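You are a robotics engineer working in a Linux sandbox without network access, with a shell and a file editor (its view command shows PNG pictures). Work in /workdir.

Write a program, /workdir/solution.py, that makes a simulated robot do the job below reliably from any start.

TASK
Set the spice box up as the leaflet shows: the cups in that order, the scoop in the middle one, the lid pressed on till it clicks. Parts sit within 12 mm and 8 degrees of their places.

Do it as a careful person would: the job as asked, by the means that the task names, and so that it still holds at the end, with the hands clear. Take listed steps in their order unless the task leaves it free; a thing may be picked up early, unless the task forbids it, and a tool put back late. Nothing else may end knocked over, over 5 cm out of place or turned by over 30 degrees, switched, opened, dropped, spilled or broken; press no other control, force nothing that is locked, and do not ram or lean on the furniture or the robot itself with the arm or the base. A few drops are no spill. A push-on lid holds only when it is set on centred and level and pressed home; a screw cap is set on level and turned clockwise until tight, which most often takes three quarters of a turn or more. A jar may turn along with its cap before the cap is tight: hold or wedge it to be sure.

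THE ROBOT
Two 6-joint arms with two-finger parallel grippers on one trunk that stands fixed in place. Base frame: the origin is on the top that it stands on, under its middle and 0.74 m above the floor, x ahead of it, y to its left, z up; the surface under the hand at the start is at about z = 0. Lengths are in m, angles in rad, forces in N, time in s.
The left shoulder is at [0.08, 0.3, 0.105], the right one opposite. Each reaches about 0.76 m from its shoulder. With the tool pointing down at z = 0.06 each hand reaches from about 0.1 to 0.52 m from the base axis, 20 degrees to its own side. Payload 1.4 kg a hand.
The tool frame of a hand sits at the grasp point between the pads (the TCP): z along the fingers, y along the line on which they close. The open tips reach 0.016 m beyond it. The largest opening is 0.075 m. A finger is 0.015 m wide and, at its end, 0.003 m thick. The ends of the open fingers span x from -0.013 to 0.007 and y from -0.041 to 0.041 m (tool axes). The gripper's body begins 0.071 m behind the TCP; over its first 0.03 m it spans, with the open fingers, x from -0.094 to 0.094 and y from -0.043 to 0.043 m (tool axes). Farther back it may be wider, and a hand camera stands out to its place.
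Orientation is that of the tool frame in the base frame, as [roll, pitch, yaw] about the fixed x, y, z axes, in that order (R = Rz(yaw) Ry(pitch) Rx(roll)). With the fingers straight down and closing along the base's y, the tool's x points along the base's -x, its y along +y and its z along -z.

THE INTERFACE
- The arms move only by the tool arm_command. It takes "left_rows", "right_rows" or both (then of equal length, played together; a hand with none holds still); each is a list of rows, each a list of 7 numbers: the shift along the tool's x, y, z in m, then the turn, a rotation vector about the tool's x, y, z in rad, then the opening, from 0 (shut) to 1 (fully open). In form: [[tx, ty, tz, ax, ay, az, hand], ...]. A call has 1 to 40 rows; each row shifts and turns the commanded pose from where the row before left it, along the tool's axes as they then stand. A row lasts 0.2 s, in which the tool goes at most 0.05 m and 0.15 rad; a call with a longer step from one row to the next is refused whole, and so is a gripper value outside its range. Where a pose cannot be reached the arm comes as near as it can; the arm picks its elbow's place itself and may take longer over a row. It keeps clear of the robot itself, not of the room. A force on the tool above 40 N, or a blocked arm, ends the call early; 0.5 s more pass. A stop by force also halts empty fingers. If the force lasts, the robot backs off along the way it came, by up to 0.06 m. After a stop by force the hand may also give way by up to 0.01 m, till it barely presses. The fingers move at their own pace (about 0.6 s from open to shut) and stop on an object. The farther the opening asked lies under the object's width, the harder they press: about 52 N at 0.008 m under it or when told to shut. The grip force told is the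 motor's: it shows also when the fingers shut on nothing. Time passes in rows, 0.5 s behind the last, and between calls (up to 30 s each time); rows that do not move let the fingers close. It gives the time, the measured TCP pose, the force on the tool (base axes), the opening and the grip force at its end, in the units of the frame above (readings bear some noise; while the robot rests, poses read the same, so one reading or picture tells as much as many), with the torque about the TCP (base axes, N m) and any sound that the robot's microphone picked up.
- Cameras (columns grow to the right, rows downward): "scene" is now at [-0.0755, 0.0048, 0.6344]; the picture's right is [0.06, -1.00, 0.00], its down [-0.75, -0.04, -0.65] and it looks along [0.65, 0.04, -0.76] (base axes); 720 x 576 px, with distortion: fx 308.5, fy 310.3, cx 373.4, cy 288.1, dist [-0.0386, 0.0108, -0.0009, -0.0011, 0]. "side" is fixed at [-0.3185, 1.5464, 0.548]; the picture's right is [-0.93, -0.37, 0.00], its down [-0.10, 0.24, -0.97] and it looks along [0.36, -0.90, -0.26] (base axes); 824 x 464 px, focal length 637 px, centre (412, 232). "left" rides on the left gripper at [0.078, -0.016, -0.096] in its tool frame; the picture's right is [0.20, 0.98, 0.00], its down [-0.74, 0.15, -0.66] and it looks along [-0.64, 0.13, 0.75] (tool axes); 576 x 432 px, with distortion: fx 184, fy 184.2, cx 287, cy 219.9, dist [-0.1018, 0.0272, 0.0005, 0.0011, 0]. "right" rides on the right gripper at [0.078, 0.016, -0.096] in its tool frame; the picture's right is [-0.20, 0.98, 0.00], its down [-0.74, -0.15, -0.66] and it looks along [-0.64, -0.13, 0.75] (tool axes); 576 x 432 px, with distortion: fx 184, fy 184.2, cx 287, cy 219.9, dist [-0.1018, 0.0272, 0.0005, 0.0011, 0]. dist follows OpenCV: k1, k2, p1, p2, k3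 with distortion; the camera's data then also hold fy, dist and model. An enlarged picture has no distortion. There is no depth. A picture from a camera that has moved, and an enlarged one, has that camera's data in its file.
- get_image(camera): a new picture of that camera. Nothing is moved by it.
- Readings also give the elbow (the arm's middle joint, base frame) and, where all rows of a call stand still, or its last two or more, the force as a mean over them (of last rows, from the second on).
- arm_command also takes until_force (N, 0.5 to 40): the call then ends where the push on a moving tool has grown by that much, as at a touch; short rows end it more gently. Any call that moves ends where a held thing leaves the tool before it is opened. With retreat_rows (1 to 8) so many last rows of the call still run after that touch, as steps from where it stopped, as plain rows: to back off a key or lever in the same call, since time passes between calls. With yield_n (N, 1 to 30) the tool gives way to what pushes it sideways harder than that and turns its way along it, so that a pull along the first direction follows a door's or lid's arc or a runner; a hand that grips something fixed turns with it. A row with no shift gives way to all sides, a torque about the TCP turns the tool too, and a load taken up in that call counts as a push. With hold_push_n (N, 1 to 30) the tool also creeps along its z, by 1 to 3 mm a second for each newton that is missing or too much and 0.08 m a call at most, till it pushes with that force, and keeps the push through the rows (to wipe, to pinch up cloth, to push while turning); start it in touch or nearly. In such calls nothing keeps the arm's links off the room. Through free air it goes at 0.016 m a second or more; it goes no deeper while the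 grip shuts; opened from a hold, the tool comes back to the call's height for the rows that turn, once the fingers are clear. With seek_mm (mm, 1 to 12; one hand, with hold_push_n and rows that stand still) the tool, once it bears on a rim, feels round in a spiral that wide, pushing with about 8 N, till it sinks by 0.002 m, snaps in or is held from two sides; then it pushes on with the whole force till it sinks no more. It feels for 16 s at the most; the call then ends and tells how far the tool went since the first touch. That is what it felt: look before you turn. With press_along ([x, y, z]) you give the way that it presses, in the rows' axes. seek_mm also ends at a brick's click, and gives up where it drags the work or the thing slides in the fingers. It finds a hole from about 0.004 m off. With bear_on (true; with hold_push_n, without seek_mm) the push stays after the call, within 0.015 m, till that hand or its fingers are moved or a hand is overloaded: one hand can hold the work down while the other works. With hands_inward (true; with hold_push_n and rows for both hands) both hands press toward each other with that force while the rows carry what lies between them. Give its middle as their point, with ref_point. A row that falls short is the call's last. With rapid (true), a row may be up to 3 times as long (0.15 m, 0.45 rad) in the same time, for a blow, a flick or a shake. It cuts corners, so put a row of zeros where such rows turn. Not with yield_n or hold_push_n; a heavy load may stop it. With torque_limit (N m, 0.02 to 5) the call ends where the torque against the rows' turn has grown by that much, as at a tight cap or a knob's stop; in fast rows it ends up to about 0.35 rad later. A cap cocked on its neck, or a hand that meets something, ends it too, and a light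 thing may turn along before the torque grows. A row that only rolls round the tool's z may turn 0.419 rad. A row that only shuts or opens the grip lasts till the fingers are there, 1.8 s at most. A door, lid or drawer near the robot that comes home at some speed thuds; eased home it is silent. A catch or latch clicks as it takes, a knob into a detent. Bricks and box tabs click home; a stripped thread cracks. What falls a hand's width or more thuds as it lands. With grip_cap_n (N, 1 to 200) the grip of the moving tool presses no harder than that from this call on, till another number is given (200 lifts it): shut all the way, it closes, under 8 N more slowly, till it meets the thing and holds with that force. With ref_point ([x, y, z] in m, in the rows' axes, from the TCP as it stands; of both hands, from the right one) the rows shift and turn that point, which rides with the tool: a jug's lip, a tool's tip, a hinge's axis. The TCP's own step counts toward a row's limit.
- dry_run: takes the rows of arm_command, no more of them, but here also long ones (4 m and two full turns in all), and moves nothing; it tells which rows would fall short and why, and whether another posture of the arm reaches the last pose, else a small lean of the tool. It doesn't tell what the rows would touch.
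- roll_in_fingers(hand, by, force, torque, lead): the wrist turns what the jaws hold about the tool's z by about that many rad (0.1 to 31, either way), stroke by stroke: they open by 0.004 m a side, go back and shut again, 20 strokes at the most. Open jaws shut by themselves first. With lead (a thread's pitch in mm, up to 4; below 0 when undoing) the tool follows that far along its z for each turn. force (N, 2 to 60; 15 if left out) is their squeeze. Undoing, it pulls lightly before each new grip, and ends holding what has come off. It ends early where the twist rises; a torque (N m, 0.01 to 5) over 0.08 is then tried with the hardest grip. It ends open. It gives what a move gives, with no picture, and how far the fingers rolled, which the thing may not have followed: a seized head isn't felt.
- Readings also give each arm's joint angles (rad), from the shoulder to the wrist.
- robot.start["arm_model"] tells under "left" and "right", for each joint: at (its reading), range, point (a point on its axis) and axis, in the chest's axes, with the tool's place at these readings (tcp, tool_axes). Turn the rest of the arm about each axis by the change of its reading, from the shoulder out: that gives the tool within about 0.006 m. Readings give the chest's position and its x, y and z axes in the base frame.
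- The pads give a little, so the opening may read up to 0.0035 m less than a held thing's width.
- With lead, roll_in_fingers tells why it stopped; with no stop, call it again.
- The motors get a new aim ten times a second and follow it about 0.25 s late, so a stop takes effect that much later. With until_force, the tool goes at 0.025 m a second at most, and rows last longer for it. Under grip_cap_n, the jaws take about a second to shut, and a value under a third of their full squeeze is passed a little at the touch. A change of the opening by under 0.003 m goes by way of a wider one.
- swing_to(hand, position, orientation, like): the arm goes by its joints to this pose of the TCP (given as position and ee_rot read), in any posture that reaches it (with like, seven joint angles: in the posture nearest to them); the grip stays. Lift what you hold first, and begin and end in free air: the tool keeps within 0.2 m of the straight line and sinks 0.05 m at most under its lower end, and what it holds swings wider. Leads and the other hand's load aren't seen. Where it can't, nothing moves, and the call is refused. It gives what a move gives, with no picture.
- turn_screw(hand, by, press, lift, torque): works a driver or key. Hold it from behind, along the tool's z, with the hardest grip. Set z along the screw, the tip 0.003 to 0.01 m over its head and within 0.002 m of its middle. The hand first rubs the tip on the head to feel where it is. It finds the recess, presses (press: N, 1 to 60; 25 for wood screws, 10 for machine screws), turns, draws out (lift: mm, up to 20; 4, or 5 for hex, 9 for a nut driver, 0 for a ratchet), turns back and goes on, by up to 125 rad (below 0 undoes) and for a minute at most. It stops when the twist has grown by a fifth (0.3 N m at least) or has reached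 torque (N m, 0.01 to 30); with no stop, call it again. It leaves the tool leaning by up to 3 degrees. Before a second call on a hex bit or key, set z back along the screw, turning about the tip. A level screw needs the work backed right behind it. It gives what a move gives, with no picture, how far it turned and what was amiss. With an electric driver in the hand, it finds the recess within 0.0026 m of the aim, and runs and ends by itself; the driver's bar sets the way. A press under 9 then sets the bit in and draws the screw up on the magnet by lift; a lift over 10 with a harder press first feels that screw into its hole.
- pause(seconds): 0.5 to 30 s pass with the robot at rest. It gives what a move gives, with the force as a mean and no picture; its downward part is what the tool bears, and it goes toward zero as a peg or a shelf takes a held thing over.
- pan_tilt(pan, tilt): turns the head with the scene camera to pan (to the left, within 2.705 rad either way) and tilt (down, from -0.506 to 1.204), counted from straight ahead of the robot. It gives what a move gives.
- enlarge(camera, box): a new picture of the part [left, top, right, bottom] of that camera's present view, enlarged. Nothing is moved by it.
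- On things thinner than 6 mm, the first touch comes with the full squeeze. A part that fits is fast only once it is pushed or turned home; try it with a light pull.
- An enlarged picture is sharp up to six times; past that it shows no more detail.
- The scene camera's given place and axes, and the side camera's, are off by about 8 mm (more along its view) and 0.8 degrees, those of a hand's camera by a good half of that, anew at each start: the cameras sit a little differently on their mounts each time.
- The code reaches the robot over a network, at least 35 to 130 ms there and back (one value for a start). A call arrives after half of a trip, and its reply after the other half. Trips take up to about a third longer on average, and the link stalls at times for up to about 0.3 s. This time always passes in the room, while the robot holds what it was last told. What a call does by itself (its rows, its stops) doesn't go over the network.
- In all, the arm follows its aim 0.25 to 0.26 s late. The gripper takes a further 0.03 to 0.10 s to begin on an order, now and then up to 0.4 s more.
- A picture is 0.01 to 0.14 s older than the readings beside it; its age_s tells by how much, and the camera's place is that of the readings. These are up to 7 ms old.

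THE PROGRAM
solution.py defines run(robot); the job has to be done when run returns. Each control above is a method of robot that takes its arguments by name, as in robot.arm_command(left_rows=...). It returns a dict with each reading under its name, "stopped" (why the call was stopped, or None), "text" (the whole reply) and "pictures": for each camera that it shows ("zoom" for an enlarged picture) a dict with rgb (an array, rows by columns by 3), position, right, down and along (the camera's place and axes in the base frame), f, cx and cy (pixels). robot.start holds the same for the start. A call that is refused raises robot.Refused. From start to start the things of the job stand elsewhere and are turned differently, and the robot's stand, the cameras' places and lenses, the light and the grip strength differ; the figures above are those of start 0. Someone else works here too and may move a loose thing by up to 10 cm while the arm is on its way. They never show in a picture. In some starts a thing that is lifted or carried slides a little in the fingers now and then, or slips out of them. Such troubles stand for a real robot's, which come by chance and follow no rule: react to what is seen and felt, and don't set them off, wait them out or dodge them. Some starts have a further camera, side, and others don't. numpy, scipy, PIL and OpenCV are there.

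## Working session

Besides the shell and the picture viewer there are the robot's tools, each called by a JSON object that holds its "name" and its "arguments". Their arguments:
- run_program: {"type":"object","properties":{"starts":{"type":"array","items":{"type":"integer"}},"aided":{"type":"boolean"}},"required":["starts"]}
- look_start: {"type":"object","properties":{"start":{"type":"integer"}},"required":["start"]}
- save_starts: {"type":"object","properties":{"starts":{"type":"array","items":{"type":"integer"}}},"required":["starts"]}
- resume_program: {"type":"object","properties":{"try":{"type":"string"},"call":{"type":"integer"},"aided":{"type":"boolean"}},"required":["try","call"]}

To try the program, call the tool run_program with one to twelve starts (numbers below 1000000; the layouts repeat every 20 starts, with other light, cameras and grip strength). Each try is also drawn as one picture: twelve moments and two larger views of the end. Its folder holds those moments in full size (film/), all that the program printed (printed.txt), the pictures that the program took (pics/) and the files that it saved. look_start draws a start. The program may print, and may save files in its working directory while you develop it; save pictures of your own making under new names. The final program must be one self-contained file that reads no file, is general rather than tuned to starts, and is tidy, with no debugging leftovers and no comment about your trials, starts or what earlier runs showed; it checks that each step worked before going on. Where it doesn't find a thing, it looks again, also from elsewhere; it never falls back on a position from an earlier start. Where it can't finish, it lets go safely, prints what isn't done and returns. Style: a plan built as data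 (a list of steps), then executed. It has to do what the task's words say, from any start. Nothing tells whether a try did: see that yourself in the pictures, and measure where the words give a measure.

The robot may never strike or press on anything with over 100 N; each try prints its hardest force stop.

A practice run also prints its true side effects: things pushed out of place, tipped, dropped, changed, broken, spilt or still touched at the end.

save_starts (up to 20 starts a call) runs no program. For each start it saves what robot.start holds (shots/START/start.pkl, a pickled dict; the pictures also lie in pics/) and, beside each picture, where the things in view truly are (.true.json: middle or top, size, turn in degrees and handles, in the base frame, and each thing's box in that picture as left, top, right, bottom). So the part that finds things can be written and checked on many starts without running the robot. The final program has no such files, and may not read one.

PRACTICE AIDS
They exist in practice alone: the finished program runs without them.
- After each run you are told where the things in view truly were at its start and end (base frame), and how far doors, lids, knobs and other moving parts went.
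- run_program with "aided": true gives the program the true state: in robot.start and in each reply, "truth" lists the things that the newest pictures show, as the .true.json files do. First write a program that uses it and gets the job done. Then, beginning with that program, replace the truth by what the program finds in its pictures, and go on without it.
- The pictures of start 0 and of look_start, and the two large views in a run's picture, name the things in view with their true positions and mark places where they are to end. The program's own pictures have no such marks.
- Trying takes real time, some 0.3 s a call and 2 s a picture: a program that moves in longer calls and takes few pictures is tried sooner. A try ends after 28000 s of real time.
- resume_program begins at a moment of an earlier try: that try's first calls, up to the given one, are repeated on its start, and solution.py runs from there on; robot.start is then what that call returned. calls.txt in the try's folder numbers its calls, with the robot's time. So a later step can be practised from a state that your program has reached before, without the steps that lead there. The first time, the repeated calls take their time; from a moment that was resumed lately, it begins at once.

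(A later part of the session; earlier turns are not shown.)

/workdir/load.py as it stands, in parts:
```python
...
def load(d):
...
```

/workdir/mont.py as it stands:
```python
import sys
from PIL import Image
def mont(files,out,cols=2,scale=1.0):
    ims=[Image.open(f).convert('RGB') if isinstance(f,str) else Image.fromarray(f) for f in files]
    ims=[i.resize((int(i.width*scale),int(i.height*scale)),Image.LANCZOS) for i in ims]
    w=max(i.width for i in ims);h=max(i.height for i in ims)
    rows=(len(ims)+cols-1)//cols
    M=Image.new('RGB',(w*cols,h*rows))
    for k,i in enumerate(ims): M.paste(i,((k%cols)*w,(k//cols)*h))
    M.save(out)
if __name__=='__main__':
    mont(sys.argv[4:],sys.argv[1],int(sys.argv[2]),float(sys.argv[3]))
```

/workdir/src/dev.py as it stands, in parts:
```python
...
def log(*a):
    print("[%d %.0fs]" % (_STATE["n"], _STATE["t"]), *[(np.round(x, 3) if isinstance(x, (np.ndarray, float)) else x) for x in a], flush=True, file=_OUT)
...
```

```bash
cd /workdir && for s in 1 7 18; do echo "=== $s"; grep -E "TROUBLE|STOPPED|SOUND|TAKE|REST|SEATED|END|SURVEY" runs/018_start$s/log.txt | cut -c1-230; done
```

```text
=== 1
[22 18s] SURVEY tin [-17  20   0] turm [-10  21  -2] chil [-13  20  -2] coco [-8 23 -2] must [-12  19   2] pink [-16  19   2] card [-12  20  -2] cumi [-10  21  -2] lid [-24  29  -1] scoo [-19  30   0] y53/52 t6/5 seated [] spots 7
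[22 18s] TAKE turmeric left cost 0.0 tilt 20 yaw -10 Grip(cost=0, point=(0, 0, 0), depth=0.012, facing=None, slide=0, width=0.055, opening=0.072)
[49 76s]   SEATED turmeric [-0.63 -0.88  0.  ] true [-1  1 -4] tilt 0
[49 76s] TAKE chilli left cost 0.2 tilt 20 yaw -20 Grip(cost=0, point=(0, 0, 0), depth=0.012, facing=None, slide=0, width=0.055, opening=0.072)
[76 118s]   SEATED chilli [-0.01  0.    0.  ] true [59 -1 -4] tilt 0
[76 118s] TAKE coconut left cost 0.3 tilt 20 yaw 20 Grip(cost=0, point=(0, 0, 0), depth=0.012, facing=None, slide=0, width=0.055, opening=0.072)
[80 128s] TROUBLE the hand's camera does not find the coconut where it was
[96 136s] SURVEY tin [-17  21   0] turm [-15  20   0] chil [-16  20   0] coco [-9 21 -2] must [-12  19   2] pink [-16  19   2] card [-12  20  -2] cumi [-10  21  -2] lid [-24  29  -1] scoo [-19  30   0] y53/52 t6/5 seated ['turmeri
[96 136s] TAKE coconut left cost 0.3 tilt 20 yaw -10 Grip(cost=0, point=(0, 0, 0), depth=0.012, facing=None, slide=0, width=0.055, opening=0.072)
[119 186s]   SEATED coconut [-0.09 -0.92  0.  ] true [ 25 -53  -4] tilt 0
[149 198s] TAKE mustard right cost 1.3 tilt 30 yaw 90 Grip(cost=0.4, point=(0, 0, 0), depth=0.012, facing=None, slide=0.004, width=0.055, opening=0.072)
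[175 258s]   SEATED mustard [-0.96 -0.41  0.  ] true [-34 -49  -4] tilt 0
[175 258s] TAKE pink salt left cost 0.7 tilt 20 yaw -10 Grip(cost=0, point=(0, 0, 0), depth=0.012, facing=None, slide=0, width=0.055, opening=0.072)
[199 308s]   SEATED pink salt [ 1.4  -0.68  0.  ] true [-59   2  -4] tilt 0
[199 308s] TAKE cardamom left cost 0.1 tilt 14 yaw -30 Grip(cost=0, point=(0, 0, 0), depth=0.012, facing=None, slide=0, width=0.055, opening=0.072)
[219 343s]   SEATED cardamom [ 0.46 -0.7   0.  ] true [-27  54  -4] tilt 0
[219 343s] TAKE cumin left cost 3.4 tilt 25 yaw 0 Grip(cost=0.4, point=(0, 0, 0), depth=0.012, facing=None, slide=-0.004, width=0.055, opening=0.072)
[230 364s] STOPPED stopped in row 8 (left hand): the held thing left the tool; the commanded pose is now the measured one
[230 364s] TROUBLE the left arm was stopped as it rose: stopped in row 8 (left hand): the held thing left the tool; the commanded pose is now the measured one
[246 373s] SURVEY tin [-17  21   0] turm [-15  20   0] chil [-16  20   0] coco [-16  22   0] must [-15  21   0] pink [-13  20   0] card [-13  19   0] cumi [-10  21  -2] lid [-24  28  -1] scoo [-19  30   0] y53/52 t6/5 seated ['tur
[246 373s] TAKE cumin left cost 6.8 tilt 8 yaw 0 Grip(cost=0.4, point=(0, 0, 0), depth=0.012, facing=None, slide=0.004, width=0.055, opening=0.072)
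[270 430s]   SEATED cumin [2.35 0.5  0.  ] true [33 49 -4] tilt 0
[392 446s] TAKE scoop right cost 17.4 tilt 20 yaw 98 Grip(cost=1.4, point=(0, 0, 0), depth=0.006, facing=np.float64(0.7853981633974483), slide=-0.004, width=0.024, opening=0.032)
[400 489s] STOPPED stopped in row 2 (right hand): the force on the tool changed by as much as was asked; the commanded pose now lies on the row's line, as far along as the tool got
[401 490s] STOPPED stopped in row 2 (right hand): the force on the tool changed by as much as was asked; the commanded pose now lies on the row's line, as far along as the tool got
[401 490s] TROUBLE the fingers met something beside the scoop
[416 501s] SURVEY tin [-17  21   0] turm [-15  21   0] chil [-16  21   0] coco [-16  21   0] must [-15  21   0] pink [-14  20   0] card [-13  20   0] cumi [-14  19   0] lid [-24  29  -1] scoo [-19  30   0] y53/52 t6/5 seated ['tur
[534 501s] TAKE scoop right cost 17.4 tilt 20 yaw 98 Grip(cost=1, point=(0, 0, 0), depth=0.006, facing=np.float64(0.7853981633974483), slide=0, width=0.024, opening=0.032)
[542 554s] STOPPED stopped in row 2 (right hand): the force on the tool changed by as much as was asked; the commanded pose now lies on the row's line, as far along as the tool got
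[543 556s] STOPPED stopped in row 1 (right hand): the force on the tool changed by as much as was asked; the commanded pose now lies on the row's line, as far along as the tool got
[543 556s] TROUBLE the fingers met something beside the scoop
[559 567s] SURVEY tin [-17  21   0] turm [-15  21   0] chil [-16  21   0] coco [-16  21   0] must [-15  21   0] pink [-14  20   0] card [-13  20   0] cumi [-14  19   0] lid [-24  29  -1] scoo [-19  30   0] y53/51 t6/5 seated ['tur
[560 567s] END turm [ 0  0 -4] tilt 0 chil [60 -8 -4] tilt 0 coco [ 26 -52  -4] tilt 0 must [-33 -49  -4] tilt 0 pink [-58   2  -4] tilt 0 card [-27  53  -4] tilt 0 cumi [33 49 -4] tilt 0 scoo [ -48 -285  -36] tilt 5 yaw 51 lid [ 
=== 7
[24 18s] SURVEY tin [ 1 -5  0] turm [ 5 -7  2] chil [ 3 -8 -2] coco [ 5 -3  2] must [  5 -10  -2] pink [  6 -11   2] card [ -3 -12   2] cumi [  4 -11  -2] lid [ 2  0 -1] scoo [ 10  -2 -10] y93/93 seated [] spots 9
[24 18s] TAKE turmeric right cost 0.0 tilt 20 yaw 70 Grip(cost=0, point=(0, 0, 0), depth=0.012, facing=None, slide=0, width=0.055, opening=0.072)
[53 77s]   SEATED turmeric [0.22 0.26 0.  ] true [-1  0 -4] tilt 0
[53 77s] TAKE chilli left cost 0.1 tilt 20 yaw -10 Grip(cost=0, point=(0, 0, 0), depth=0.012, facing=None, slide=0, width=0.055, opening=0.072)
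[82 135s]   SEATED chilli [-0.05 -0.    0.  ] true [57  2 -4] tilt 0
[99 144s] TAKE coconut left cost 0.5 tilt 25 yaw -70 Grip(cost=0, point=(0, 0, 0), depth=0.012, facing=None, slide=0, width=0.055, opening=0.072)
[123 188s]   SEATED coconut [ 0.05 -1.67  0.  ] true [ 29 -51  -4] tilt 0
[123 188s] TAKE mustard left cost 1.2 tilt 14 yaw 20 Grip(cost=0, point=(0, 0, 0), depth=0.012, facing=None, slide=0, width=0.055, opening=0.072)
[149 231s]   SEATED mustard [-0.41  0.47  0.  ] true [-30 -51  -4] tilt 0
[425 242s] TAKE pink salt left cost 4.7 tilt 0 yaw 60 Grip(cost=0, point=(0, 0, 0), depth=0.012, facing=None, slide=0, width=0.055, opening=0.072)
[453 318s]   SEATED pink salt [1.47 2.15 0.  ] true [-58   1  -4] tilt 0
[453 318s] TAKE cardamom left cost 0.6 tilt 25 yaw 0 Grip(cost=0, point=(0, 0, 0), depth=0.012, facing=None, slide=0, width=0.055, opening=0.072)
[476 358s]   SEATED cardamom [-0.51  1.24  0.  ] true [-32  52  -4] tilt 0
[476 358s] TAKE cumin left cost 3.5 tilt 8 yaw 20 Grip(cost=0.4, point=(0, 0, 0), depth=0.012, facing=None, slide=0.004, width=0.055, opening=0.072)
[503 408s]   SEATED cumin [-1.52  0.49  0.  ] true [26 52 -4] tilt 0
[503 408s] TAKE scoop right cost 8.3 tilt 20 yaw 273 Grip(cost=0, point=(0.02, 0, 0), depth=0.006, facing=3.141592653589793, slide=0, width=0.0075, opening=0.016)
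[514 445s] TROUBLE the scoop is not in the fingers
[530 454s] SURVEY tin [ 1 -5  0] turm [ 3 -5  0] chil [ 2 -5  0] coco [ 3 -4  0] must [ 4 -4  0] pink [ 4 -5  0] card [ 4 -6  0] cumi [ 3 -6  0] lid [ 2  0 -1] scoo [ 1  1 -8] y117/117 t46/47 seated ['turmeric', 'chilli', 'coconut
[530 454s] TROUBLE no grip takes the scoop on its way
[542 454s] SURVEY tin [ 1 -5  0] turm [ 3 -5  0] chil [ 2 -5  0] coco [ 3 -4  0] must [ 4 -4  0] pink [ 4 -5  0] card [ 4 -6  0] cumi [ 3 -6  0] lid [ 2  0 -1] scoo [ 1  1 -8] y117/117 t46/47 seated ['turmeric', 'chilli', 'coconut
[542 454s] TROUBLE no grip takes the scoop on its way
[554 454s] SURVEY tin [ 1 -5  0] turm [ 3 -5  0] chil [ 2 -5  0] coco [ 3 -4  0] must [ 4 -4  0] pink [ 4 -5  0] card [ 4 -6  0] cumi [ 3 -6  0] lid [ 2  0 -1] scoo [ 1  1 -8] y117/117 t46/47 seated ['turmeric', 'chilli', 'coconut
[554 454s] TROUBLE no grip takes the scoop on its way
[567 454s] SURVEY tin [ 1 -5  0] turm [ 3 -5  0] chil [ 2 -5  0] coco [ 3 -4  0] must [ 4 -4  0] pink [ 4 -5  0] card [ 4 -6  0] cumi [ 3 -6  0] lid [ 2  0 -1] scoo [ 1  1 -8] y117/117 t46/47 seated ['turmeric', 'chilli', 'coconut
[568 454s] END turm [ 0  0 -4] tilt 0 chil [60  1 -4] tilt 0 coco [ 31 -50  -4] tilt 0 must [-28 -52  -4] tilt 0 pink [-58   1  -4] tilt 0 card [-32  52  -4] tilt 0 cumi [26 52 -4] tilt 0 scoo [ -71 -412  -28] tilt 47 yaw 117 lid 
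=== 18
[22 18s] SURVEY tin [-4 -7  0] turm [-16 -11   2] chil [-7 -7 -2] coco [-5 -7 -2] must [-6 -9  2] pink [-9 -9 -2] card [-5 -8 -2] cumi [-7 -8 -2] lid [  2 -11  -1] scoo [  0 -14   1] y72/83 t42/41 seated [] spots 8
[22 18s] TAKE turmeric left cost 0.0 tilt 20 yaw -10 Grip(cost=0, point=(0, 0, 0), depth=0.012, facing=None, slide=0, width=0.055, opening=0.072)
[56 81s]   SEATED turmeric [-0.17 -0.04  0.  ] true [-1  1 -4] tilt 0
[56 81s] TAKE chilli left cost 0.2 tilt 20 yaw -30 Grip(cost=0, point=(0, 0, 0), depth=0.012, facing=None, slide=0, width=0.055, opening=0.072)
[89 125s]   SEATED chilli [-0.15  0.    0.  ] true [58 -1 -4] tilt 0
[89 125s] TAKE coconut left cost 0.4 tilt 25 yaw -40 Grip(cost=0, point=(0, 0, 0), depth=0.012, facing=None, slide=0, width=0.055, opening=0.072)
[112 162s]   SEATED coconut [ 0.71 -1.81  0.  ] true [ 26 -52  -4] tilt 0
[118 173s] TAKE mustard right cost 0.3 tilt 14 yaw 90 Grip(cost=0, point=(0, 0, 0), depth=0.012, facing=None, slide=0, width=0.055, opening=0.072)
[147 226s]   SEATED mustard [-0.9  -1.42  0.  ] true [-32 -52  -4] tilt 0
[147 226s] TAKE pink salt left cost 0.3 tilt 14 yaw -10 Grip(cost=0, point=(0, 0, 0), depth=0.012, facing=None, slide=0, width=0.055, opening=0.072)
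[173 275s]   SEATED pink salt [-1.49  0.62  0.  ] true [-61   2  -4] tilt 0
[173 275s] TAKE cardamom left cost 0.2 tilt 14 yaw -50 Grip(cost=0, point=(0, 0, 0), depth=0.012, facing=None, slide=0, width=0.055, opening=0.072)
[196 311s]   SEATED cardamom [-0.47  1.61  0.  ] true [-30  53  -4] tilt 0
[196 311s] TAKE cumin left cost 2.9 tilt 25 yaw -30 Grip(cost=0.4, point=(0, 0, 0), depth=0.012, facing=None, slide=-0.004, width=0.055, opening=0.072)
[218 361s]   SEATED cumin [ 0.2  -0.69  0.  ] true [28 48 -4] tilt 0
[220 375s] TROUBLE no grip takes the scoop on its way
[234 375s] SURVEY tin [-4 -7  0] turm [-1 -8  0] chil [-2 -7  0] coco [ 0 -8  0] must [-1 -8  0] pink [-2 -8  0] card [-3 -7  0] cumi [-2 -7  0] lid [  2 -11  -1] scoo [  0 -14   1] y70/83 t44/41 seated ['turmeric', 'chilli', 'coc
[234 375s] TROUBLE no grip takes the scoop on its way
[248 375s] SURVEY tin [-4 -7  0] turm [-1 -8  0] chil [-2 -7  0] coco [ 0 -8  0] must [-1 -8  0] pink [-2 -8  0] card [-3 -7  0] cumi [-2 -7  0] lid [  2 -11  -1] scoo [  0 -14   1] y83/83 t39/41 seated ['turmeric', 'chilli', 'coc
[248 375s] TROUBLE no grip takes the scoop on its way
[262 375s] SURVEY tin [-4 -7  0] turm [-1 -8  0] chil [-2 -7  0] coco [ 0 -8  0] must [-1 -8  0] pink [-2 -8  0] card [-3 -7  0] cumi [-2 -7  0] lid [  2 -11  -1] scoo [  0 -14   1] y72/83 t43/41 seated ['turmeric', 'chilli', 'coc
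[262 375s] TROUBLE no grip takes the scoop on its way
[276 375s] SURVEY tin [-4 -7  0] turm [-1 -8  0] chil [-2 -7  0] coco [ 0 -8  0] must [-1 -8  0] pink [-2 -8  0] card [-3 -7  0] cumi [-2 -7  0] lid [  2 -11  -1] scoo [  0 -14   1] y83/83 t40/41 seated ['turmeric', 'chilli', 'coc
[277 375s] END turm [-2  1 -4] tilt 0 chil [60 -4 -4] tilt 0 coco [ 26 -52  -4] tilt 0 must [-32 -52  -4] tilt 0 pink [-61   2  -4] tilt 0 card [-33  51  -4] tilt 0 cumi [28 48 -4] tilt 0 scoo [ -83 -343  -37] tilt 41 yaw 83 lid [
```

```bash
cd /workdir && for s in 10 8 6; do echo "=== $s"; grep -E "TROUBLE|STOPPED|SOUND|TAKE|REST|SEATED|END|SURVEY" runs/018_start$s/log.txt | cut -c1-230; done
```

```text
=== 10
[23 18s] SURVEY tin [-1  2  0] turm [0 1 2] chil [0 3 2] coco [ 4  1 -2] must [ 3  2 -2] pink [ 6  2 -2] card [1 2 2] cumi [ 4  2 -2] lid [-2  2 -1] scoo [317 208  -3] y-80/165 t60/26 seated [] spots 27
[23 18s] TAKE turmeric left cost 20.1 tilt 35 yaw -30 Grip(cost=0, point=(0, 0, 0), depth=0.012, facing=None, slide=0, width=0.055, opening=0.072)
[36 85s] REST turmeric [0.31 0.24 0.04] 0.0 -10.0
[44 132s] TAKE turmeric right cost 6.4 tilt 40 yaw 60 Grip(cost=0, point=(0, 0, 0), depth=0.012, facing=None, slide=0, width=0.055, opening=0.072)
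[62 201s] TROUBLE the turmeric does not show in the fingers
[104 241s] SURVEY tin [-1  2  0] chil [0 3 2] coco [ 4  1 -2] must [ 3  2 -2] pink [ 6  2 -2] card [1 2 2] cumi [ 4  2 -2] scoo [322 348  -3] y-82/165 t14/26 lid [-2  2 -1] seated [] spots 27
[108 255s] TROUBLE the turmeric does not show in the fingers
[150 294s] SURVEY tin [-1  2  0] chil [0 3 2] coco [ 4  1 -2] must [ 3  2 -2] pink [ 6  2 -2] card [1 2 2] cumi [ 4  2 -2] scoo [322 348  -3] y-81/165 t13/26 lid [-2  2 -1] seated [] spots 26
[154 307s] TROUBLE the turmeric does not show in the fingers
[197 348s] SURVEY tin [-1  2  0] chil [0 3 2] coco [ 4  1 -2] must [ 3  2 -2] pink [ 6  2 -2] card [1 2 2] cumi [ 4  2 -2] scoo [325 348  -3] y-90/165 t21/26 lid [-2  2 -1] seated [] spots 26
[201 361s] TROUBLE the turmeric does not show in the fingers
[244 400s] SURVEY tin [-1  2  0] chil [0 3 2] coco [ 4  1 -2] must [ 3  2 -2] pink [ 6  2 -2] card [1 2 2] cumi [ 4  2 -2] scoo [322 348  -3] y-82/165 t14/26 lid [-2  2 -1] seated [] spots 26
[247 412s] END turm [-439 -364   66] tilt 1 chil [-218   87   -8] tilt 0 coco [ 45 170  -4] tilt 0 must [-111  185   -4] tilt 0 pink [ 69 301  -4] tilt 0 card [-258  276   -8] tilt 0 cumi [-28 259  -4] tilt 0 scoo [-136 -385  -33]
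=== 8
[26 18s] SURVEY tin [2 3 0] turm [ 2 -6  2] chil [ 5 -3 -2] coco [5 0 2] must [-1 -3  2] pink [ 4 -2 -2] card [ 6 -2  2] cumi [ 4 -1 -2] lid [ 3  5 -1] scoo [439  50   2] y149/-179 seated [] spots 24
[26 18s] TAKE turmeric left cost 4.0 tilt 20 yaw -10 Grip(cost=0, point=(0, 0, 0), depth=0.012, facing=None, slide=0, width=0.055, opening=0.072)
[34 79s] TROUBLE the hand's camera does not find the turmeric where it was
[85 130s] SURVEY tin [2 3 0] turm [ 3 -7  2] chil [ 5 -2 -2] coco [5 0 2] must [-1 -3  2] pink [ 4 -2 -2] card [ 6 -2  2] cumi [ 4 -1 -2] lid [ 3  5 -1] scoo [438 187   2] y141/-179 seated [] spots 21
[85 130s] TAKE turmeric left cost 7.8 tilt 20 yaw 0 Grip(cost=0, point=(0, 0, 0), depth=0.012, facing=None, slide=0, width=0.055, opening=0.072)
[95 182s] REST turmeric [0.3  0.23 0.04] 0.0 -20.0
[99 219s] STOPPED stopped in row 4 (left hand): the force on the tool changed by as much as was asked; the commanded pose now lies on the row's line, as far along as the tool got
[100 220s] STOPPED stopped in row 2 (left hand): the force on the tool changed by as much as was asked; the commanded pose now lies on the row's line, as far along as the tool got
[102 224s] TAKE turmeric right cost 3.8 tilt 35 yaw 60 Grip(cost=0.4, point=(0, 0, 0), depth=0.012, facing=None, slide=-0.004, width=0.055, opening=0.072)
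[131 298s]   SEATED turmeric [4.18 1.25 0.  ] true [ 3  2 -4] tilt 0
[131 298s] TAKE chilli right cost 0.0 tilt 20 yaw 60 Grip(cost=0, point=(0, 0, 0), depth=0.012, facing=None, slide=0, width=0.055, opening=0.072)
[159 343s]   SEATED chilli [ 2.09 -0.    0.  ] true [56 -2 -4] tilt 0
[160 351s] TAKE coconut right cost 0.8 tilt 8 yaw 60 Grip(cost=0, point=(0, 0, 0), depth=0.012, facing=None, slide=0, width=0.055, opening=0.072)
[183 393s]   SEATED coconut [ 0.29 -1.26  0.  ] true [ 25 -52  -4] tilt 0
[183 393s] TAKE mustard left cost 10.9 tilt 30 yaw -30 Grip(cost=0, point=(0, 0, 0), depth=0.012, facing=None, slide=0, width=0.055, opening=0.072)
[194 449s] STOPPED stopped in row 9 (left hand): the held thing left the tool; the commanded pose is now the measured one
[194 449s] TROUBLE the left arm was stopped as it rose: stopped in row 9 (left hand): the held thing left the tool; the commanded pose is now the measured one
[279 524s] SURVEY tin [2 3 0] turm [4 2 0] chil [4 1 0] coco [4 2 0] pink [ 4 -2 -2] card [ 6 -2  2] cumi [ 4 -1 -2] lid [ 3  5 -1] scoo [436 186   2] y151/-179 seated ['turmeric', 'chilli', 'coconut'] spots 30
[279 524s] TROUBLE the mustard is nowhere to be seen
[360 588s] SURVEY tin [2 3 0] turm [4 2 0] chil [4 1 0] coco [4 2 0] pink [ 4 -2 -2] card [ 6 -2  2] cumi [ 4 -1 -2] lid [ 3  6 -1] scoo [437 186   2] y151/-179 seated ['turmeric', 'chilli', 'coconut'] spots 30
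[360 588s] TROUBLE the mustard is nowhere to be seen
[438 653s] SURVEY tin [2 3 0] turm [4 2 0] chil [4 1 0] coco [4 2 0] pink [ 4 -2 -2] card [ 6 -2  2] cumi [ 4 -1 -2] lid [ 3  5 -1] scoo [437 186   2] y151/-179 seated ['turmeric', 'chilli', 'coconut'] spots 30
[441 663s] END turm [-1  1 -4] tilt 0 chil [56 -2 -4] tilt 0 coco [ 25 -52  -4] tilt 0 must [376 237  -1] tilt 89 pink [102 295  -4] tilt 0 card [-227  299   -8] tilt 0 cumi [114 206  -4] tilt 0 scoo [-178 -229  -38] tilt 0 yaw -1
=== 6
[22 18s] SURVEY tin [  0 -12   0] turm [  8 -19   2] chil [ 13 -16   2] coco [ 10 -11  -2] must [ 8 -9  2] pink [  8 -14  -2] card [ 5 -7  2] cumi [ 13 -12  -2] lid [ -7 -11  -1] scoo [-1 -4  2] y82/82 seated [] spots 15
[22 18s] TAKE turmeric left cost 2.2 tilt 30 yaw 0 Grip(cost=0.4, point=(0, 0, 0), depth=0.012, facing=None, slide=-0.004, width=0.055, opening=0.072)
[49 91s]   SEATED turmeric [ 4.06 -5.01  0.  ] true [ 4 -6 -4] tilt 0
[49 91s] TAKE chilli left cost 0.3 tilt 25 yaw 20 Grip(cost=0, point=(0, 0, 0), depth=0.012, facing=None, slide=0, width=0.055, opening=0.072)
[73 134s]   SEATED chilli [ 1.13 -0.    0.  ] true [61 -1 -4] tilt 0
[73 134s] TAKE turmeric right cost 0.0 tilt 20 yaw 30 Grip(cost=0, point=(0, 0, 0), depth=0.012, facing=None, slide=0, width=0.055, opening=0.072)
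[103 192s]   SEATED turmeric [-0.47 -0.5   0.  ] true [-1 -2 -4] tilt 0
[103 192s] TAKE coconut left cost 1.5 tilt 30 yaw -20 Grip(cost=0.4, point=(0, 0, 0), depth=0.012, facing=None, slide=0.004, width=0.055, opening=0.072)
[128 254s]   SEATED coconut [ 0.58 -2.47  0.  ] true [ 29 -54  -4] tilt 0
[151 268s] TAKE mustard right cost 1.1 tilt 30 yaw 70 Grip(cost=0, point=(0, 0, 0), depth=0.012, facing=None, slide=0, width=0.055, opening=0.072)
[178 324s]   SEATED mustard [-0.9  -1.61  0.  ] true [-32 -52  -4] tilt 0
[178 324s] TAKE pink salt left cost 0.2 tilt 14 yaw -20 Grip(cost=0, point=(0, 0, 0), depth=0.012, facing=None, slide=0, width=0.055, opening=0.072)
[203 375s]   SEATED pink salt [-0.11 -0.2   0.  ] true [-60   0  -4] tilt 0
[203 375s] TAKE cardamom left cost 0.2 tilt 14 yaw -60 Grip(cost=0, point=(0, 0, 0), depth=0.012, facing=None, slide=0, width=0.055, opening=0.072)
[224 409s]   SEATED cardamom [ 0.44 -0.85  0.  ] true [-30  52  -4] tilt 0
[224 409s] TAKE cumin left cost 3.0 tilt 25 yaw 0 Grip(cost=0.4, point=(0, 0, 0), depth=0.012, facing=None, slide=-0.004, width=0.055, opening=0.072)
[248 453s]   SEATED cumin [ 1.59 -1.31  0.  ] true [31 51 -4] tilt 0
[298 469s] TAKE scoop left cost 5.0 tilt 20 yaw 262 Grip(cost=0, point=(0.02, 0, 0), depth=0.006, facing=3.141592653589793, slide=0, width=0.0075, opening=0.016)
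[313 516s] REST scoop [ 0.22 -0.15  0.01] -180.0 0.0
[316 527s] STOPPED stopped in row 4 (left hand): the force on the tool changed by as much as was asked; the commanded pose now lies on the row's line, as far along as the tool got
[317 528s] STOPPED stopped in row 2 (left hand): the force on the tool changed by as much as was asked; the commanded pose now lies on the row's line, as far along as the tool got
[319 532s] TAKE scoop right cost 0.5 tilt 14 yaw 0 Grip(cost=0, point=(0.02, 0, 0), depth=0.006, facing=3.141592653589793, slide=0, width=0.0075, opening=0.016)
[341 588s]   SEATED scoop [0.45 0.34 0.03] [-0.07  0.45 -0.38] true [-2  8 -5] tilt 0 yaw -91
[341 588s] TAKE lid right cost 0.0 tilt 14 yaw -10 Grip(cost=0, point=(0, 0, 0), depth=0.017, facing=None, slide=0, width=0.032, opening=0.055)
[366 633s] SOUND heard snap
[373 650s] END turm [-2 -1 -4] tilt 0 chil [61 -1 -4] tilt 0 coco [ 29 -53  -4] tilt 0 must [-32 -52  -4] tilt 0 pink [-60   0  -4] tilt 0 card [-30  52  -4] tilt 0 cumi [31 51 -4] tilt 0 scoo [-2  8 -5] tilt 0 yaw -91 lid [ 0  0 
```

```bash
cd /workdir
sed -n '/183 393s. TAKE/,/279 524s/p' runs/018_start8/log.txt | cut -c1-220 | head -30; sed -n '/219 343s. TAKE/,/246 373s/p' runs/018_start1/log.txt | cut -c1-220 | head -30; cat load.py lib.py; ls runs/018_start8 runs/018_start8/film
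```

```text
[183 393s] TAKE mustard left cost 10.9 tilt 30 yaw -30 Grip(cost=0, point=(0, 0, 0), depth=0.012, facing=None, slide=0, width=0.055, opening=0.072)
[187 439s]   sight mustard 1.0 [ 3.19 -1.97 -6.55] [0.12 0.05]
[189 441s]   sight mustard 0.885 [-0.81 -1.13  0.3 ] [-0.64  0.19]
[191 444s]   down mustard short -2.69 [-1.   -0.07 -2.69]
[193 446s]     held mustard 0.833 gap 55.2 [-1.89  0.52 -0.83] [ 0.03  0.27 -0.  ] true [ 1 -6  2]
[194 449s] STOPPED stopped in row 9 (left hand): the held thing left the tool; the commanded pose is now the measured one
[194 449s] TROUBLE the left arm was stopped as it rose: stopped in row 9 (left hand): the held thing left the tool; the commanded pose is now the measured one
[212 459s]   survey cups [1.   1.   0.91 0.79 1.   0.75] [0.34 0.19 0.25 0.5  0.08 0.07 0.09]
[213 459s]   survey lid 0.8235954 0.79965174 [ 0.4  -0.54  0.03]
[214 459s]   survey scoop 0.5291906 [ 0.57 -0.3   0.04]
[215 459s]   survey scoop 0.4892082 [ 0.58 -0.43  0.04]
[231 478s]   survey cups [1.   1.   0.9  0.78 1.   0.75] [0.35 0.19 0.25 0.5  0.08 0.07 0.09]
[232 478s]   survey scoop 0.54134893 [ 0.65 -0.33 -0.03]
[233 478s]   survey scoop 0.49526864 [ 0.58 -0.43  0.04]
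[248 498s]   survey cups [1.   1.   0.91 0.79 1.   0.75] [0.33 0.17 0.24 0.5  0.07 0.06 0.09]
[249 498s]   survey scoop 0.60737514 [ 0.59 -0.31  0.02]
[265 519s]   survey cups [1.   1.   0.93 0.83 0.92 0.8 ] [0.32 0.16 0.22 0.5  0.09 0.13 0.1 ]
[279 524s]   survey cups [1.   1.   0.92 0.83 1.   0.74] [0.37 0.17 0.26 0.5  0.08 0.06 0.08]
[219 343s] TAKE cumin left cost 3.4 tilt 25 yaw 0 Grip(cost=0.4, point=(0, 0, 0), depth=0.012, facing=None, slide=-0.004, width=0.055, opening=0.072)
[221 352s]   sight cumin 1.0 [-0.85 -1.14 -1.39] [-0.19 -0.  ]
[223 355s]   sight cumin 0.875 [-2.01 -0.37 -0.38] [-0.91 -0.12]
[225 357s]   sight cumin 0.896 [-0.35 -0.01 -0.1 ] [ 0.02 -0.01]
[227 360s]   down cumin short 0.673 [ 0.08 -0.38  0.67]
[229 362s]     held cumin 0.875 gap 55.7 [-0.22  0.42 -1.26] [0.04 0.09 0.  ] true [-12  21  -2]
[230 364s] STOPPED stopped in row 8 (left hand): the held thing left the tool; the commanded pose is now the measured one
[230 364s] TROUBLE the left arm was stopped as it rose: stopped in row 8 (left hand): the held thing left the tool; the commanded pose is now the measured one
[244 373s]   survey cups [1.   1.   1.   0.97 0.95 1.   0.7 ] [0.13 0.07 0.24 0.1  0.07 0.03 0.03]
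[245 373s]   survey lid 0.8181818 0.81729525 [ 0.4  -0.27  0.02]
[246 373s]   survey scoop 0.8804092 [ 0.23 -0.33 -0.01]
import pickle,glob,os,re,numpy as np
from PIL import Image
from mont import mont
def load(d):
    L=pickle.load(open(d+'/log.pkl','rb'))
    files=sorted((f for f in glob.glob(d+'/pics/*.png') if not os.path.basename(f).startswith('000_')),key=lambda f:int(os.path.basename(f).split('_')[0]))
    k=0; pics={}
    for c,p in L[0][2]['pictures'].items():
        if os.path.exists(f'{d}/pics/000_{c}.png'): p['rgb']=np.array(Image.open(f'{d}/pics/000_{c}.png').convert('RGB'))
    for i,(n,kw,r) in enumerate(L):
        if i==0: continue
        for c,p in r['pictures'].items():
            if k<len(files): pics[i]=Lazy(p,files[k]); k+=1
    return L,pics
class Lazy(dict):
    def __init__(s,p,f): super().__init__(p); s.file=f
    def __getitem__(s,k):
        if k=='rgb': return np.array(Image.open(s.file).convert('RGB'))
        return super().__getitem__(k)
def tr(L,i=0):
    T={}
    for e in L[:i+1]:
        for t in e[2].get('truth',[]): T[t['name']]=t
    return T
import glob
for _f in sorted(glob.glob('/workdir/src/[a-h]_*.py')): exec(compile(open(_f).read(),_f,'exec'))
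np.set_printoptions(precision=4, suppress=True, linewidth=200)
def log(*a): print(*[(np.round(x, 4) if isinstance(x, (np.ndarray, float)) else x) for x in a])
from load import *
class Fake:
    def __init__(s,L,p): s.start=L[0][2]; s.L=L; s.p=p; s.i=0
    def __getattr__(s,n):
        def f(**k):
            s.i+=1; r=dict(s.L[s.i][2]); assert s.L[s.i][0]==n,(s.i,n,s.L[s.i][0])
            if s.i in s.p: r['pictures']={c:s.p[s.i] for c in r['pictures']}
            return r
        return f
def arms_of(L,p):
    f=Fake(L,p); A={s:Arm(f,s) for s in ('left','right')}
    for a in A.values(): a.calibrate()
    return A
def at_call(A,L,k):
    a=A[L[k][1]['camera']]; a.reading=[e[2] for e in L[:k] if 'left_ee_rot' in e[2]][-1]; return a
def draw(v,curves,scale=1,col=(255,0,255)):
    im=cv2.resize(v.image.astype(np.uint8),None,fx=scale,fy=scale,interpolation=cv2.INTER_CUBIC)
    for c in curves:
        for q in v.pixel(c): cv2.circle(im,tuple(int(x) for x in np.clip((q+.5)*scale,-99,9999)),1,col,-1)
    return im
def hand_view(d,k,tool=False,_c={}):
    if d not in _c: _c[d]=load(d)[1],pickle.load(open(d+'/poses.pkl','rb'))
    p,P=_c[d]; (place,axes),eye=P[k]
    return View(p[k],*eye) if tool else View(p[k],place+axes@eye[0],axes@eye[1])
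runs/018_start8:
calls.txt
film
film.png
log.pkl
log.txt
pics
poses.pkl
printed.txt
solution.py

runs/018_start8/film:
00_0s.png
01_18s.png
02_88s.png
03_105s.png
04_130s.png
05_248s.png
06_351s.png
07_458s.png
08_519s.png
09_568s.png
10_648s.png
11_663s.png
```

View /workdir/runs/018_start8/film.png

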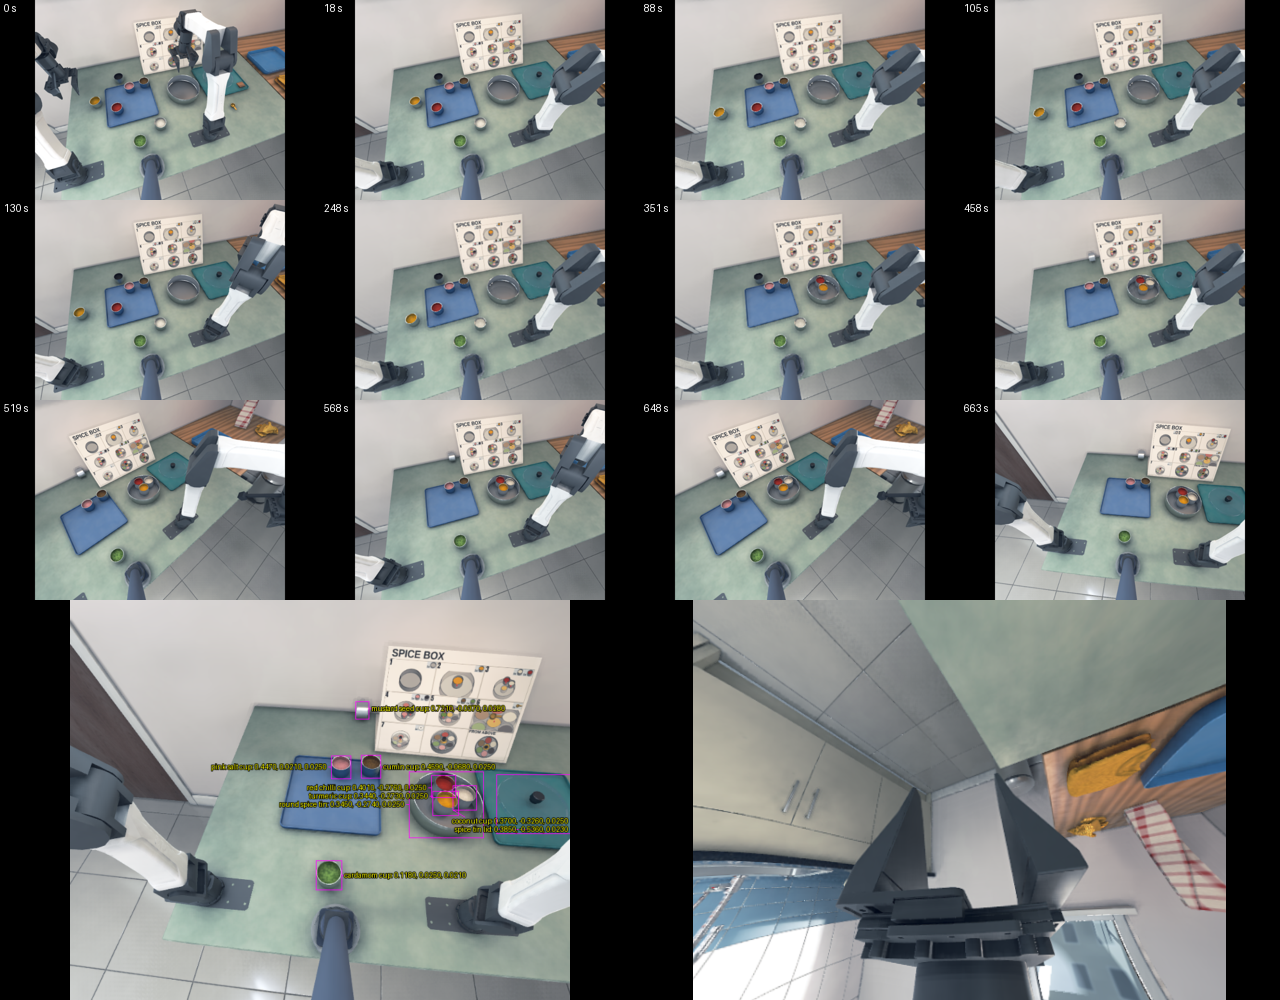

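```bash
cd /workdir && cat > t18.py <<'E'
import sys
from load import *
d=sys.argv[1]; L,p=load(d)
for i in range(int(sys.argv[2]),int(sys.argv[3])):
    n,kw,r=L[i]
    side='left' if 'left_rows' in kw else 'right' if 'right_rows' in kw else None
    if side:
        rows=np.array(kw[side+'_rows'])
        print(i,n,len(rows),'sum',np.round(rows[:,:3].sum(0),4),'open',rows[-1,6].round(3),{k:v for k,v in kw.items() if 'rows' not in k})
        if n=='arm_command': print('    t',r['t'],r[side+'_position'],r[side+'_ee_rot'],'F',r[side+'_ft_force'],'gap',r[side+'_grip_width'],'gf',r[side+'_gripper_force'],r.get('heard'),r['stopped'])
    else: print(i,n,kw)
    if len(sys.argv)>4:
        for t in r.get('truth',[]):
            if sys.argv[4] in t['name']: print('      TRUE',t['centre'],t['yaw'],t['tilt'])
E
python t18.py runs/018_start8 188 200 mustard; python t18.py runs/018_start1 225 235 cumin; python - <<'E'
import sys; sys.path.insert(0,'/workdir')
from load import *
L,p=load('/workdir/runs/018_start8'); print(L[194][2]['text']); print(L[192][2]['text'])
E
```

```text
188 arm_command 9 sum [ 0.0281 -0.002   0.0499] open 0.96 {}
    t 441.3 [0.5396, 0.074, 0.0743] [3.133, 0.544, 2.578] F [-3.4, 1.2, -0.5] gap 0.0725 gf 0.0 None None
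      TRUE [0.546, 0.073, 0.021] -165.0 0
189 enlarge {'camera': 'left', 'box': [230, 133, 355, 227]}
      TRUE [0.546, 0.073, 0.021] -165.0 0
190 arm_command 1 sum [0. 0. 0.] open 0.96 {}
    t 442.2 [0.5396, 0.0739, 0.0743] [3.133, 0.544, 2.578] F [-3.2, 1.0, -1.0] gap 0.0725 gf 0.1 None None
      TRUE [0.546, 0.073, 0.021] -165.0 0
191 arm_command 6 sum [ 0.0126 -0.0017  0.0217] open 0.96 {'until_force': 12}
    t 444.4 [0.5383, 0.0721, 0.0465] [3.134, 0.548, 2.592] F [2.7, -1.4, 0.5] gap 0.0725 gf 0.1 None None
      TRUE [0.546, 0.073, 0.021] -165.0 0
192 arm_command 1 sum [0. 0. 0.] open 0.0 {'grip_cap_n': 25}
    t 446.0 [0.5382, 0.0718, 0.0454] [3.133, 0.549, 2.59] F [-3.3, 1.6, 0.5] gap 0.0552 gf 22.7 None None
      TRUE [0.546, 0.073, 0.021] -164.0 0
193 enlarge {'camera': 'left', 'box': [231, 174, 347, 261]}
      TRUE [0.546, 0.073, 0.021] -164.0 0
194 arm_command 9 sum [-0.0414  0.0003 -0.0669] open 0.0 {}
    t 448.8 [0.5394, 0.0721, 0.126] [3.135, 0.56, 2.596] F [2.1, -0.6, 1.1] gap 0.0279 gf 0.1 None stopped in row 9 (left hand): the held thing left the tool; the commanded pose is now the measured one
      TRUE [0.642, -0.03, 0.028] -7.0 89
195 arm_command 1 sum [0. 0. 0.] open 0.452 {}
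    t 449.8 [0.5392, 0.072, 0.1252] [3.134, 0.558, 2.596] F [-0.9, 0.9, -1.1] gap 0.0334 gf 0.0 None None
      TRUE [0.721, -0.037, 0.028] 178.0 89
196 arm_command 40 sum [ 0.2277  0.8332 -0.2153] open 0.452 {}
    t 458.5 [-0.0455, 0.6, 0.201] [3.14, 0.438, -1.274] F [-0.8, 1.4, 0.8] gap 0.0334 gf 0.1 None None
      TRUE [0.721, -0.037, 0.028] 178.0 89
197 arm_command 2 sum [0. 0. 0.] open 0.452 {}
    t 459.4 [-0.0455, 0.6, 0.201] [3.14, 0.438, -1.274] F [-0.7, 1.4, 0.6] gap 0.0334 gf 0.1 None None
      TRUE [0.721, -0.037, 0.028] 178.0 89
198 get_image {'camera': 'scene'}
      TRUE [0.721, -0.037, 0.028] 178.0 89
199 enlarge {'camera': 'scene', 'box': [0, 115, 288, 345]}
      TRUE [0.721, -0.037, 0.028] 178.0 89
225 enlarge {'camera': 'left', 'box': [224, 133, 346, 225]}
      TRUE [0.446, 0.252, 0.025] 64.0 0
226 arm_command 1 sum [0. 0. 0.] open 0.96 {}
    t 357.8 [0.4367, 0.251, 0.0755] [-3.11, 0.462, -3.103] F [-0.8, 0.5, 1.4] gap 0.0723 gf 0.1 None None
      TRUE [0.446, 0.252, 0.025] 64.0 0
227 arm_command 6 sum [0.0118 0.0006 0.0238] open 0.96 {'until_force': 12}
    t 360.0 [0.4369, 0.2504, 0.0496] [-3.107, 0.469, -3.102] F [0.6, 0.5, 0.7] gap 0.0723 gf 0.1 None None
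      TRUE [0.446, 0.252, 0.025] 64.0 0
228 arm_command 1 sum [0. 0. 0.] open 0.0 {'grip_cap_n': 25}
    t 361.6 [0.4374, 0.251, 0.0485] [-3.105, 0.468, -3.094] F [0.1, 0.5, -1.0] gap 0.0557 gf 20.7 None None
      TRUE [0.446, 0.252, 0.025] 63.0 0
229 enlarge {'camera': 'left', 'box': [225, 168, 339, 254]}
      TRUE [0.446, 0.252, 0.025] 63.0 0
230 arm_command 9 sum [-0.0346 -0.0024 -0.0679] open 0.0 {}
    t 363.8 [0.4393, 0.2511, 0.1183] [-3.105, 0.468, -3.092] F [2.3, -0.3, 1.5] gap 0.0286 gf 0.1 None stopped in row 8 (left hand): the held thing left the tool; the commanded pose is now the measured one
      TRUE [0.447, 0.249, 0.025] 62.0 0
231 arm_command 1 sum [0. 0. 0.] open 0.461 {}
    t 364.8 [0.4397, 0.251, 0.1182] [-3.105, 0.468, -3.094] F [-2.5, -0.8, -0.6] gap 0.0345 gf 0.1 None None
      TRUE [0.447, 0.249, 0.025] 62.0 0
232 arm_command 4 sum [-0.003  -0.0002 -0.0059] open 0.461 {}
    t 366.2 [0.4403, 0.2514, 0.1242] [-3.105, 0.47, -3.092] F [-0.3, 0.0, -0.9] gap 0.0345 gf 0.0 None None
      TRUE [0.447, 0.249, 0.025] 62.0 0
233 arm_command 31 sum [-0.0037  0.676  -0.1088] open 0.461 {}
    t 373.0 [-0.0277, 0.5786, 0.2017] [-3.112, 0.452, -1.202] F [-0.7, 0.3, 0.0] gap 0.0345 gf 0.1 None None
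      TRUE [0.447, 0.249, 0.025] 62.0 0
234 get_image {'camera': 'scene'}
      TRUE [0.447, 0.249, 0.025] 62.0 0
t: 448.8
left_position: [0.5394, 0.0721, 0.126]
left_ee_rot: [3.135, 0.56, 2.596]
left_ft_force: [2.1, -0.6, 1.1]
left_mean force: [-2.22, 1.37, -0.5]
left_torque: [0.05, 0.05, 0.02]
left_grip_width: 0.0279
left_gripper_force: 0.1
left_joint angles: [0.435, 0.716, 0.0, 0.899, 0.969, 1.518, -0.094]
left_elbow: [0.2358, 0.2178, 0.305]
right_position: [-0.0374, -0.5852, 0.2003]
right_ee_rot: [-3.131, 0.377, 1.253]
right_ft_force: [-0.5, 0.2, 0.1]
right_mean force: [0.09, 0.23, -0.18]
right_torque: [-0.01, -0.01, 0.01]
right_grip_width: 0.0609
right_gripper_force: 0.0
right_joint angles: [-1.895, -0.031, 0.0, 1.557, 1.239, 1.578, -0.007]
right_elbow: [0.0562, -0.3115, 0.3682]
left joints allow a turn about the tool's z of: [1.92, -2.094]
chest position: [-0.0001, 0.0001, 0.1049]
chest axes: [[1.0, 0.0, 0.0], [0.0, 1.0, 0.0], [0.0, 0.0, 1.0]]
head pan, tilt: [-0.305, 0.967]
stopped in row 9 (left hand): the held thing left the tool; the commanded pose is now the measured one
t: 446.0
left_position: [0.5382, 0.0718, 0.0454]
left_ee_rot: [3.133, 0.549, 2.59]
left_ft_force: [-3.3, 1.6, 0.5]
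left_mean force: [2.05, -0.93, 0.01]
left_torque: [-0.01, -0.01, -0.01]
left_grip_width: 0.0552
left_gripper_force: 22.7
left_joint angles: [0.436, 0.709, 0.0, 1.229, 0.656, 1.52, -0.098]
left_elbow: [0.2326, 0.2215, 0.305]
right_position: [-0.0372, -0.5853, 0.2003]
right_ee_rot: [-3.133, 0.377, 1.253]
right_ft_force: [0.0, 0.0, 0.2]
right_mean force: [0.19, 0.41, -0.11]
right_torque: [0.01, 0.06, -0.01]
right_grip_width: 0.0609
right_gripper_force: 0.0
right_joint angles: [-1.895, -0.031, 0.0, 1.557, 1.239, 1.576, -0.007]
right_elbow: [0.0562, -0.3115, 0.3682]
left joints allow a turn about the tool's z of: [1.92, -2.094]
chest position: [-0.0001, 0.0001, 0.1049]
chest axes: [[1.0, 0.0, 0.0], [0.0, 1.0, 0.0], [0.0, 0.0, 1.0]]
head pan, tilt: [-0.305, 0.967]
```

```bash
cd /workdir && python - <<'E'
import re,glob
for f in sorted(glob.glob('runs/01[458]_start*/log.txt')):
    prev=''
    for l in open(f):
        m=re.search(r'held (\w+ ?[a-z]*) ([\d.]+) gap ([\d.]+) \[([^\]]*)\] \[([^\]]*)\]',l)
        if m:
            v=[float(x) for x in m[4].split()]; a=[float(x) for x in m[5].split()]
            first='down' in prev
            if (max(map(abs,v))>1.2 or max(map(abs,a))>1.5) and not first or max(map(abs,v))>3 or max(map(abs,a))>3: print(f[5:16],'FIRST' if first else '',l.strip()[:150])
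        prev=l
E
```

```text
014_start3/  [36 52s]     held turmeric 0.844 gap 54.9 [-0.35 -0.21 -0.28] [ 1.81 -0.94  0.  ] true [8 9 0] t3/2
014_start3/ FIRST [60 81s]     held scoop 0.32043266 gap 7.2 [-5.77 -0.4   5.22] [3.21 1.18 0.97] true [14  5 -3] y156/156 t3/2
014_start3/  [64 88s]     held scoop 0.31367868 gap 7.2 [-6.28 -0.59  6.11] [4.04 1.29 0.94] true [ 9 17 -4] y-88/-89 t4/2
014_start3/  [66 92s]     held scoop 0.3072628 gap 7.2 [-5.18 -0.51  4.69] [4.1  0.74 0.41] true [ 6 17 -3] y-88/-89 t4/2
014_start3/  [69 94s]     held scoop 0.31278154 gap 7.2 [-4.04 -0.39  3.5 ] [1.82 2.42 0.78] true [ 6 15 -3] y-89/-90 t3/2
014_start3/  [72 97s]     held scoop 0.29706854 gap 7.2 [-12.58  -2.14  14.63] [2.39 3.68 1.38] true [ 9 27 -9] y-89/-91 t5/3
014_start5/  [36 53s]     held turmeric 0.865 gap 54.7 [-0.4  -0.11 -0.35] [ 0.28 -2.67 -0.  ] true [-1 -4  2]
014_start5/ FIRST [65 98s]     held scoop 0.36112657 gap 7.6 [-4.41 -1.13  5.21] [ 3.11  1.65 -0.18] true [ 6  2 -7] y-126/-126 t3/2
014_start5/  [69 103s]     held scoop 0.33584884 gap 7.5 [-4.42 -0.96  5.23] [3.12 1.68 0.28] true [ 0  5 -4] y-93/-93 t3/2
014_start5/  [71 106s]     held scoop 0.36896878 gap 7.5 [-2.93 -0.87  5.49] [ 0.2  -0.13  0.56] true [ 0  4 -2] y-92/-92 t0/2
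014_start5/  [74 108s]     held scoop 0.36272183 gap 7.5 [-2.88 -0.87  5.43] [ 0.3  -0.18  0.5 ] true [ 1  4 -3] y-93/-93 t0/3
014_start5/  [93 133s]     held lid 0.43283167 gap 30.8 [1.41 0.22 0.59] [-0.67 -1.18  0.  ] true [ 3 -4  2]
015_start1/ FIRST [120 171s]     held mustard 0.812 gap 54.9 [-3.33 -0.59 -1.  ] [-1.06  0.75  0.  ] true [-10  19   2]
015_start1/  [177 252s]     held cardamom 0.875 gap 54.9 [ 1.57  0.06 -0.19] [-0.67 -0.83  0.  ] true [-11  17   0]
015_start2/ FIRST [554 293s]     held coconut 0.771 gap 55.8 [-3.2   0.53  2.81] [1.69 0.63 0.  ] true [-2  1 -1]
015_start2/ FIRST [582 349s]     held mustard 0.896 gap 55.3 [-1.08 -0.61 -3.25] [ 0.38  0.08 -0.  ] true [0 1 0]
015_start2/  [613 396s]     held pink salt 0.698 gap 54.7 [-0.41  0.13  0.64] [-0.57 -2.58 -0.  ] true [0 0 0]
015_start2/  [615 400s]     held pink salt 0.781 gap 54.7 [ 0.9  -0.21 -0.68] [0.34 1.55 0.  ] true [-1  0  0] t2/3
015_start2/  [638 442s]     held cardamom 0.875 gap 54.7 [-1.14 -0.19  0.08] [ 2.7  -0.65 -0.  ] true [ 1 -1 -2] t4/3
015_start2/  [669 491s]     held cumin 0.927 gap 54.5 [-0.2   0.25 -0.62] [-0.57 -3.22 -0.  ] true [-4  3  0] t5/5
015_start4/  [84 160s]     held chilli 0.844 gap 55.2 [ 1.5   0.2  -0.39] [1.91 0.32 0.  ] true [-7  2  0] t2/2
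015_start4/ FIRST [103 189s]     held coconut 0.917 gap 55.7 [ 3.77 -0.43  2.1 ] [-0.92  0.57  0.  ] true [-7  3 -2]
015_start4/  [135 227s]     held mustard 1.0 gap 54.5 [ 0.53  0.04 -0.11] [ 1.69 -0.68  0.  ] true [-4  4  0] t1/2
018_start10  [38 119s]     held turmeric 0.698 gap 55.8 [ 1.94 -0.64 -1.77] [-0.06 -0.96 -0.  ] true [-3  1 -6]
018_start10  [62 201s]     held turmeric 0.271 gap 54.4 [ 1.04  0.08 -1.36] [-0.32 -0.79 -0.  ] true [ 2 -2  1]
018_start10  [154 307s]     held turmeric 0.271 gap 54.4 [ 2.23  0.   -1.85] [ 1.7  -1.85 -0.  ] true [1 0 0]
018_start6/  [40 80s]     held turmeric 0.573 gap 54.2 [-2.39 -0.25 -1.68] [-0.04  2.71 -0.  ] true [ -2 -11   2] t3/4
018_start6/  [191 358s]     held pink salt 0.719 gap 55.3 [0.07 0.23 0.86] [-0.93 -2.6  -0.  ] true [  6 -11  -1]
018_start6/  [193 362s]     held pink salt 0.865 gap 55.3 [ 0.83 -0.1  -0.45] [0.08 1.64 0.  ] true [  5 -12   0] t2/3
018_start6/  [236 433s]     held cumin 0.958 gap 54.5 [-3.06  0.32 -1.92] [-0.66 -6.67 -0.  ] true [  7 -13  -1] t6/6
018_start6/  [353 612s]     held lid 0.5812101 gap 30.9 [0.57 0.06 1.74] [-0.34 -0.29  0.  ] true [  3 -11   1]
018_start8/ FIRST [116 273s]     held turmeric 0.833 gap 55.9 [ 2.11 -0.77  4.19] [-1.57  0.28 -0.  ] true [ 3 -1 -1]
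018_start8/  [120 283s]     held turmeric 0.583 gap 55.9 [ 4.48  0.69 -4.17] [ 1.21 -0.32 -0.  ] true [ 1 -2  0]
```

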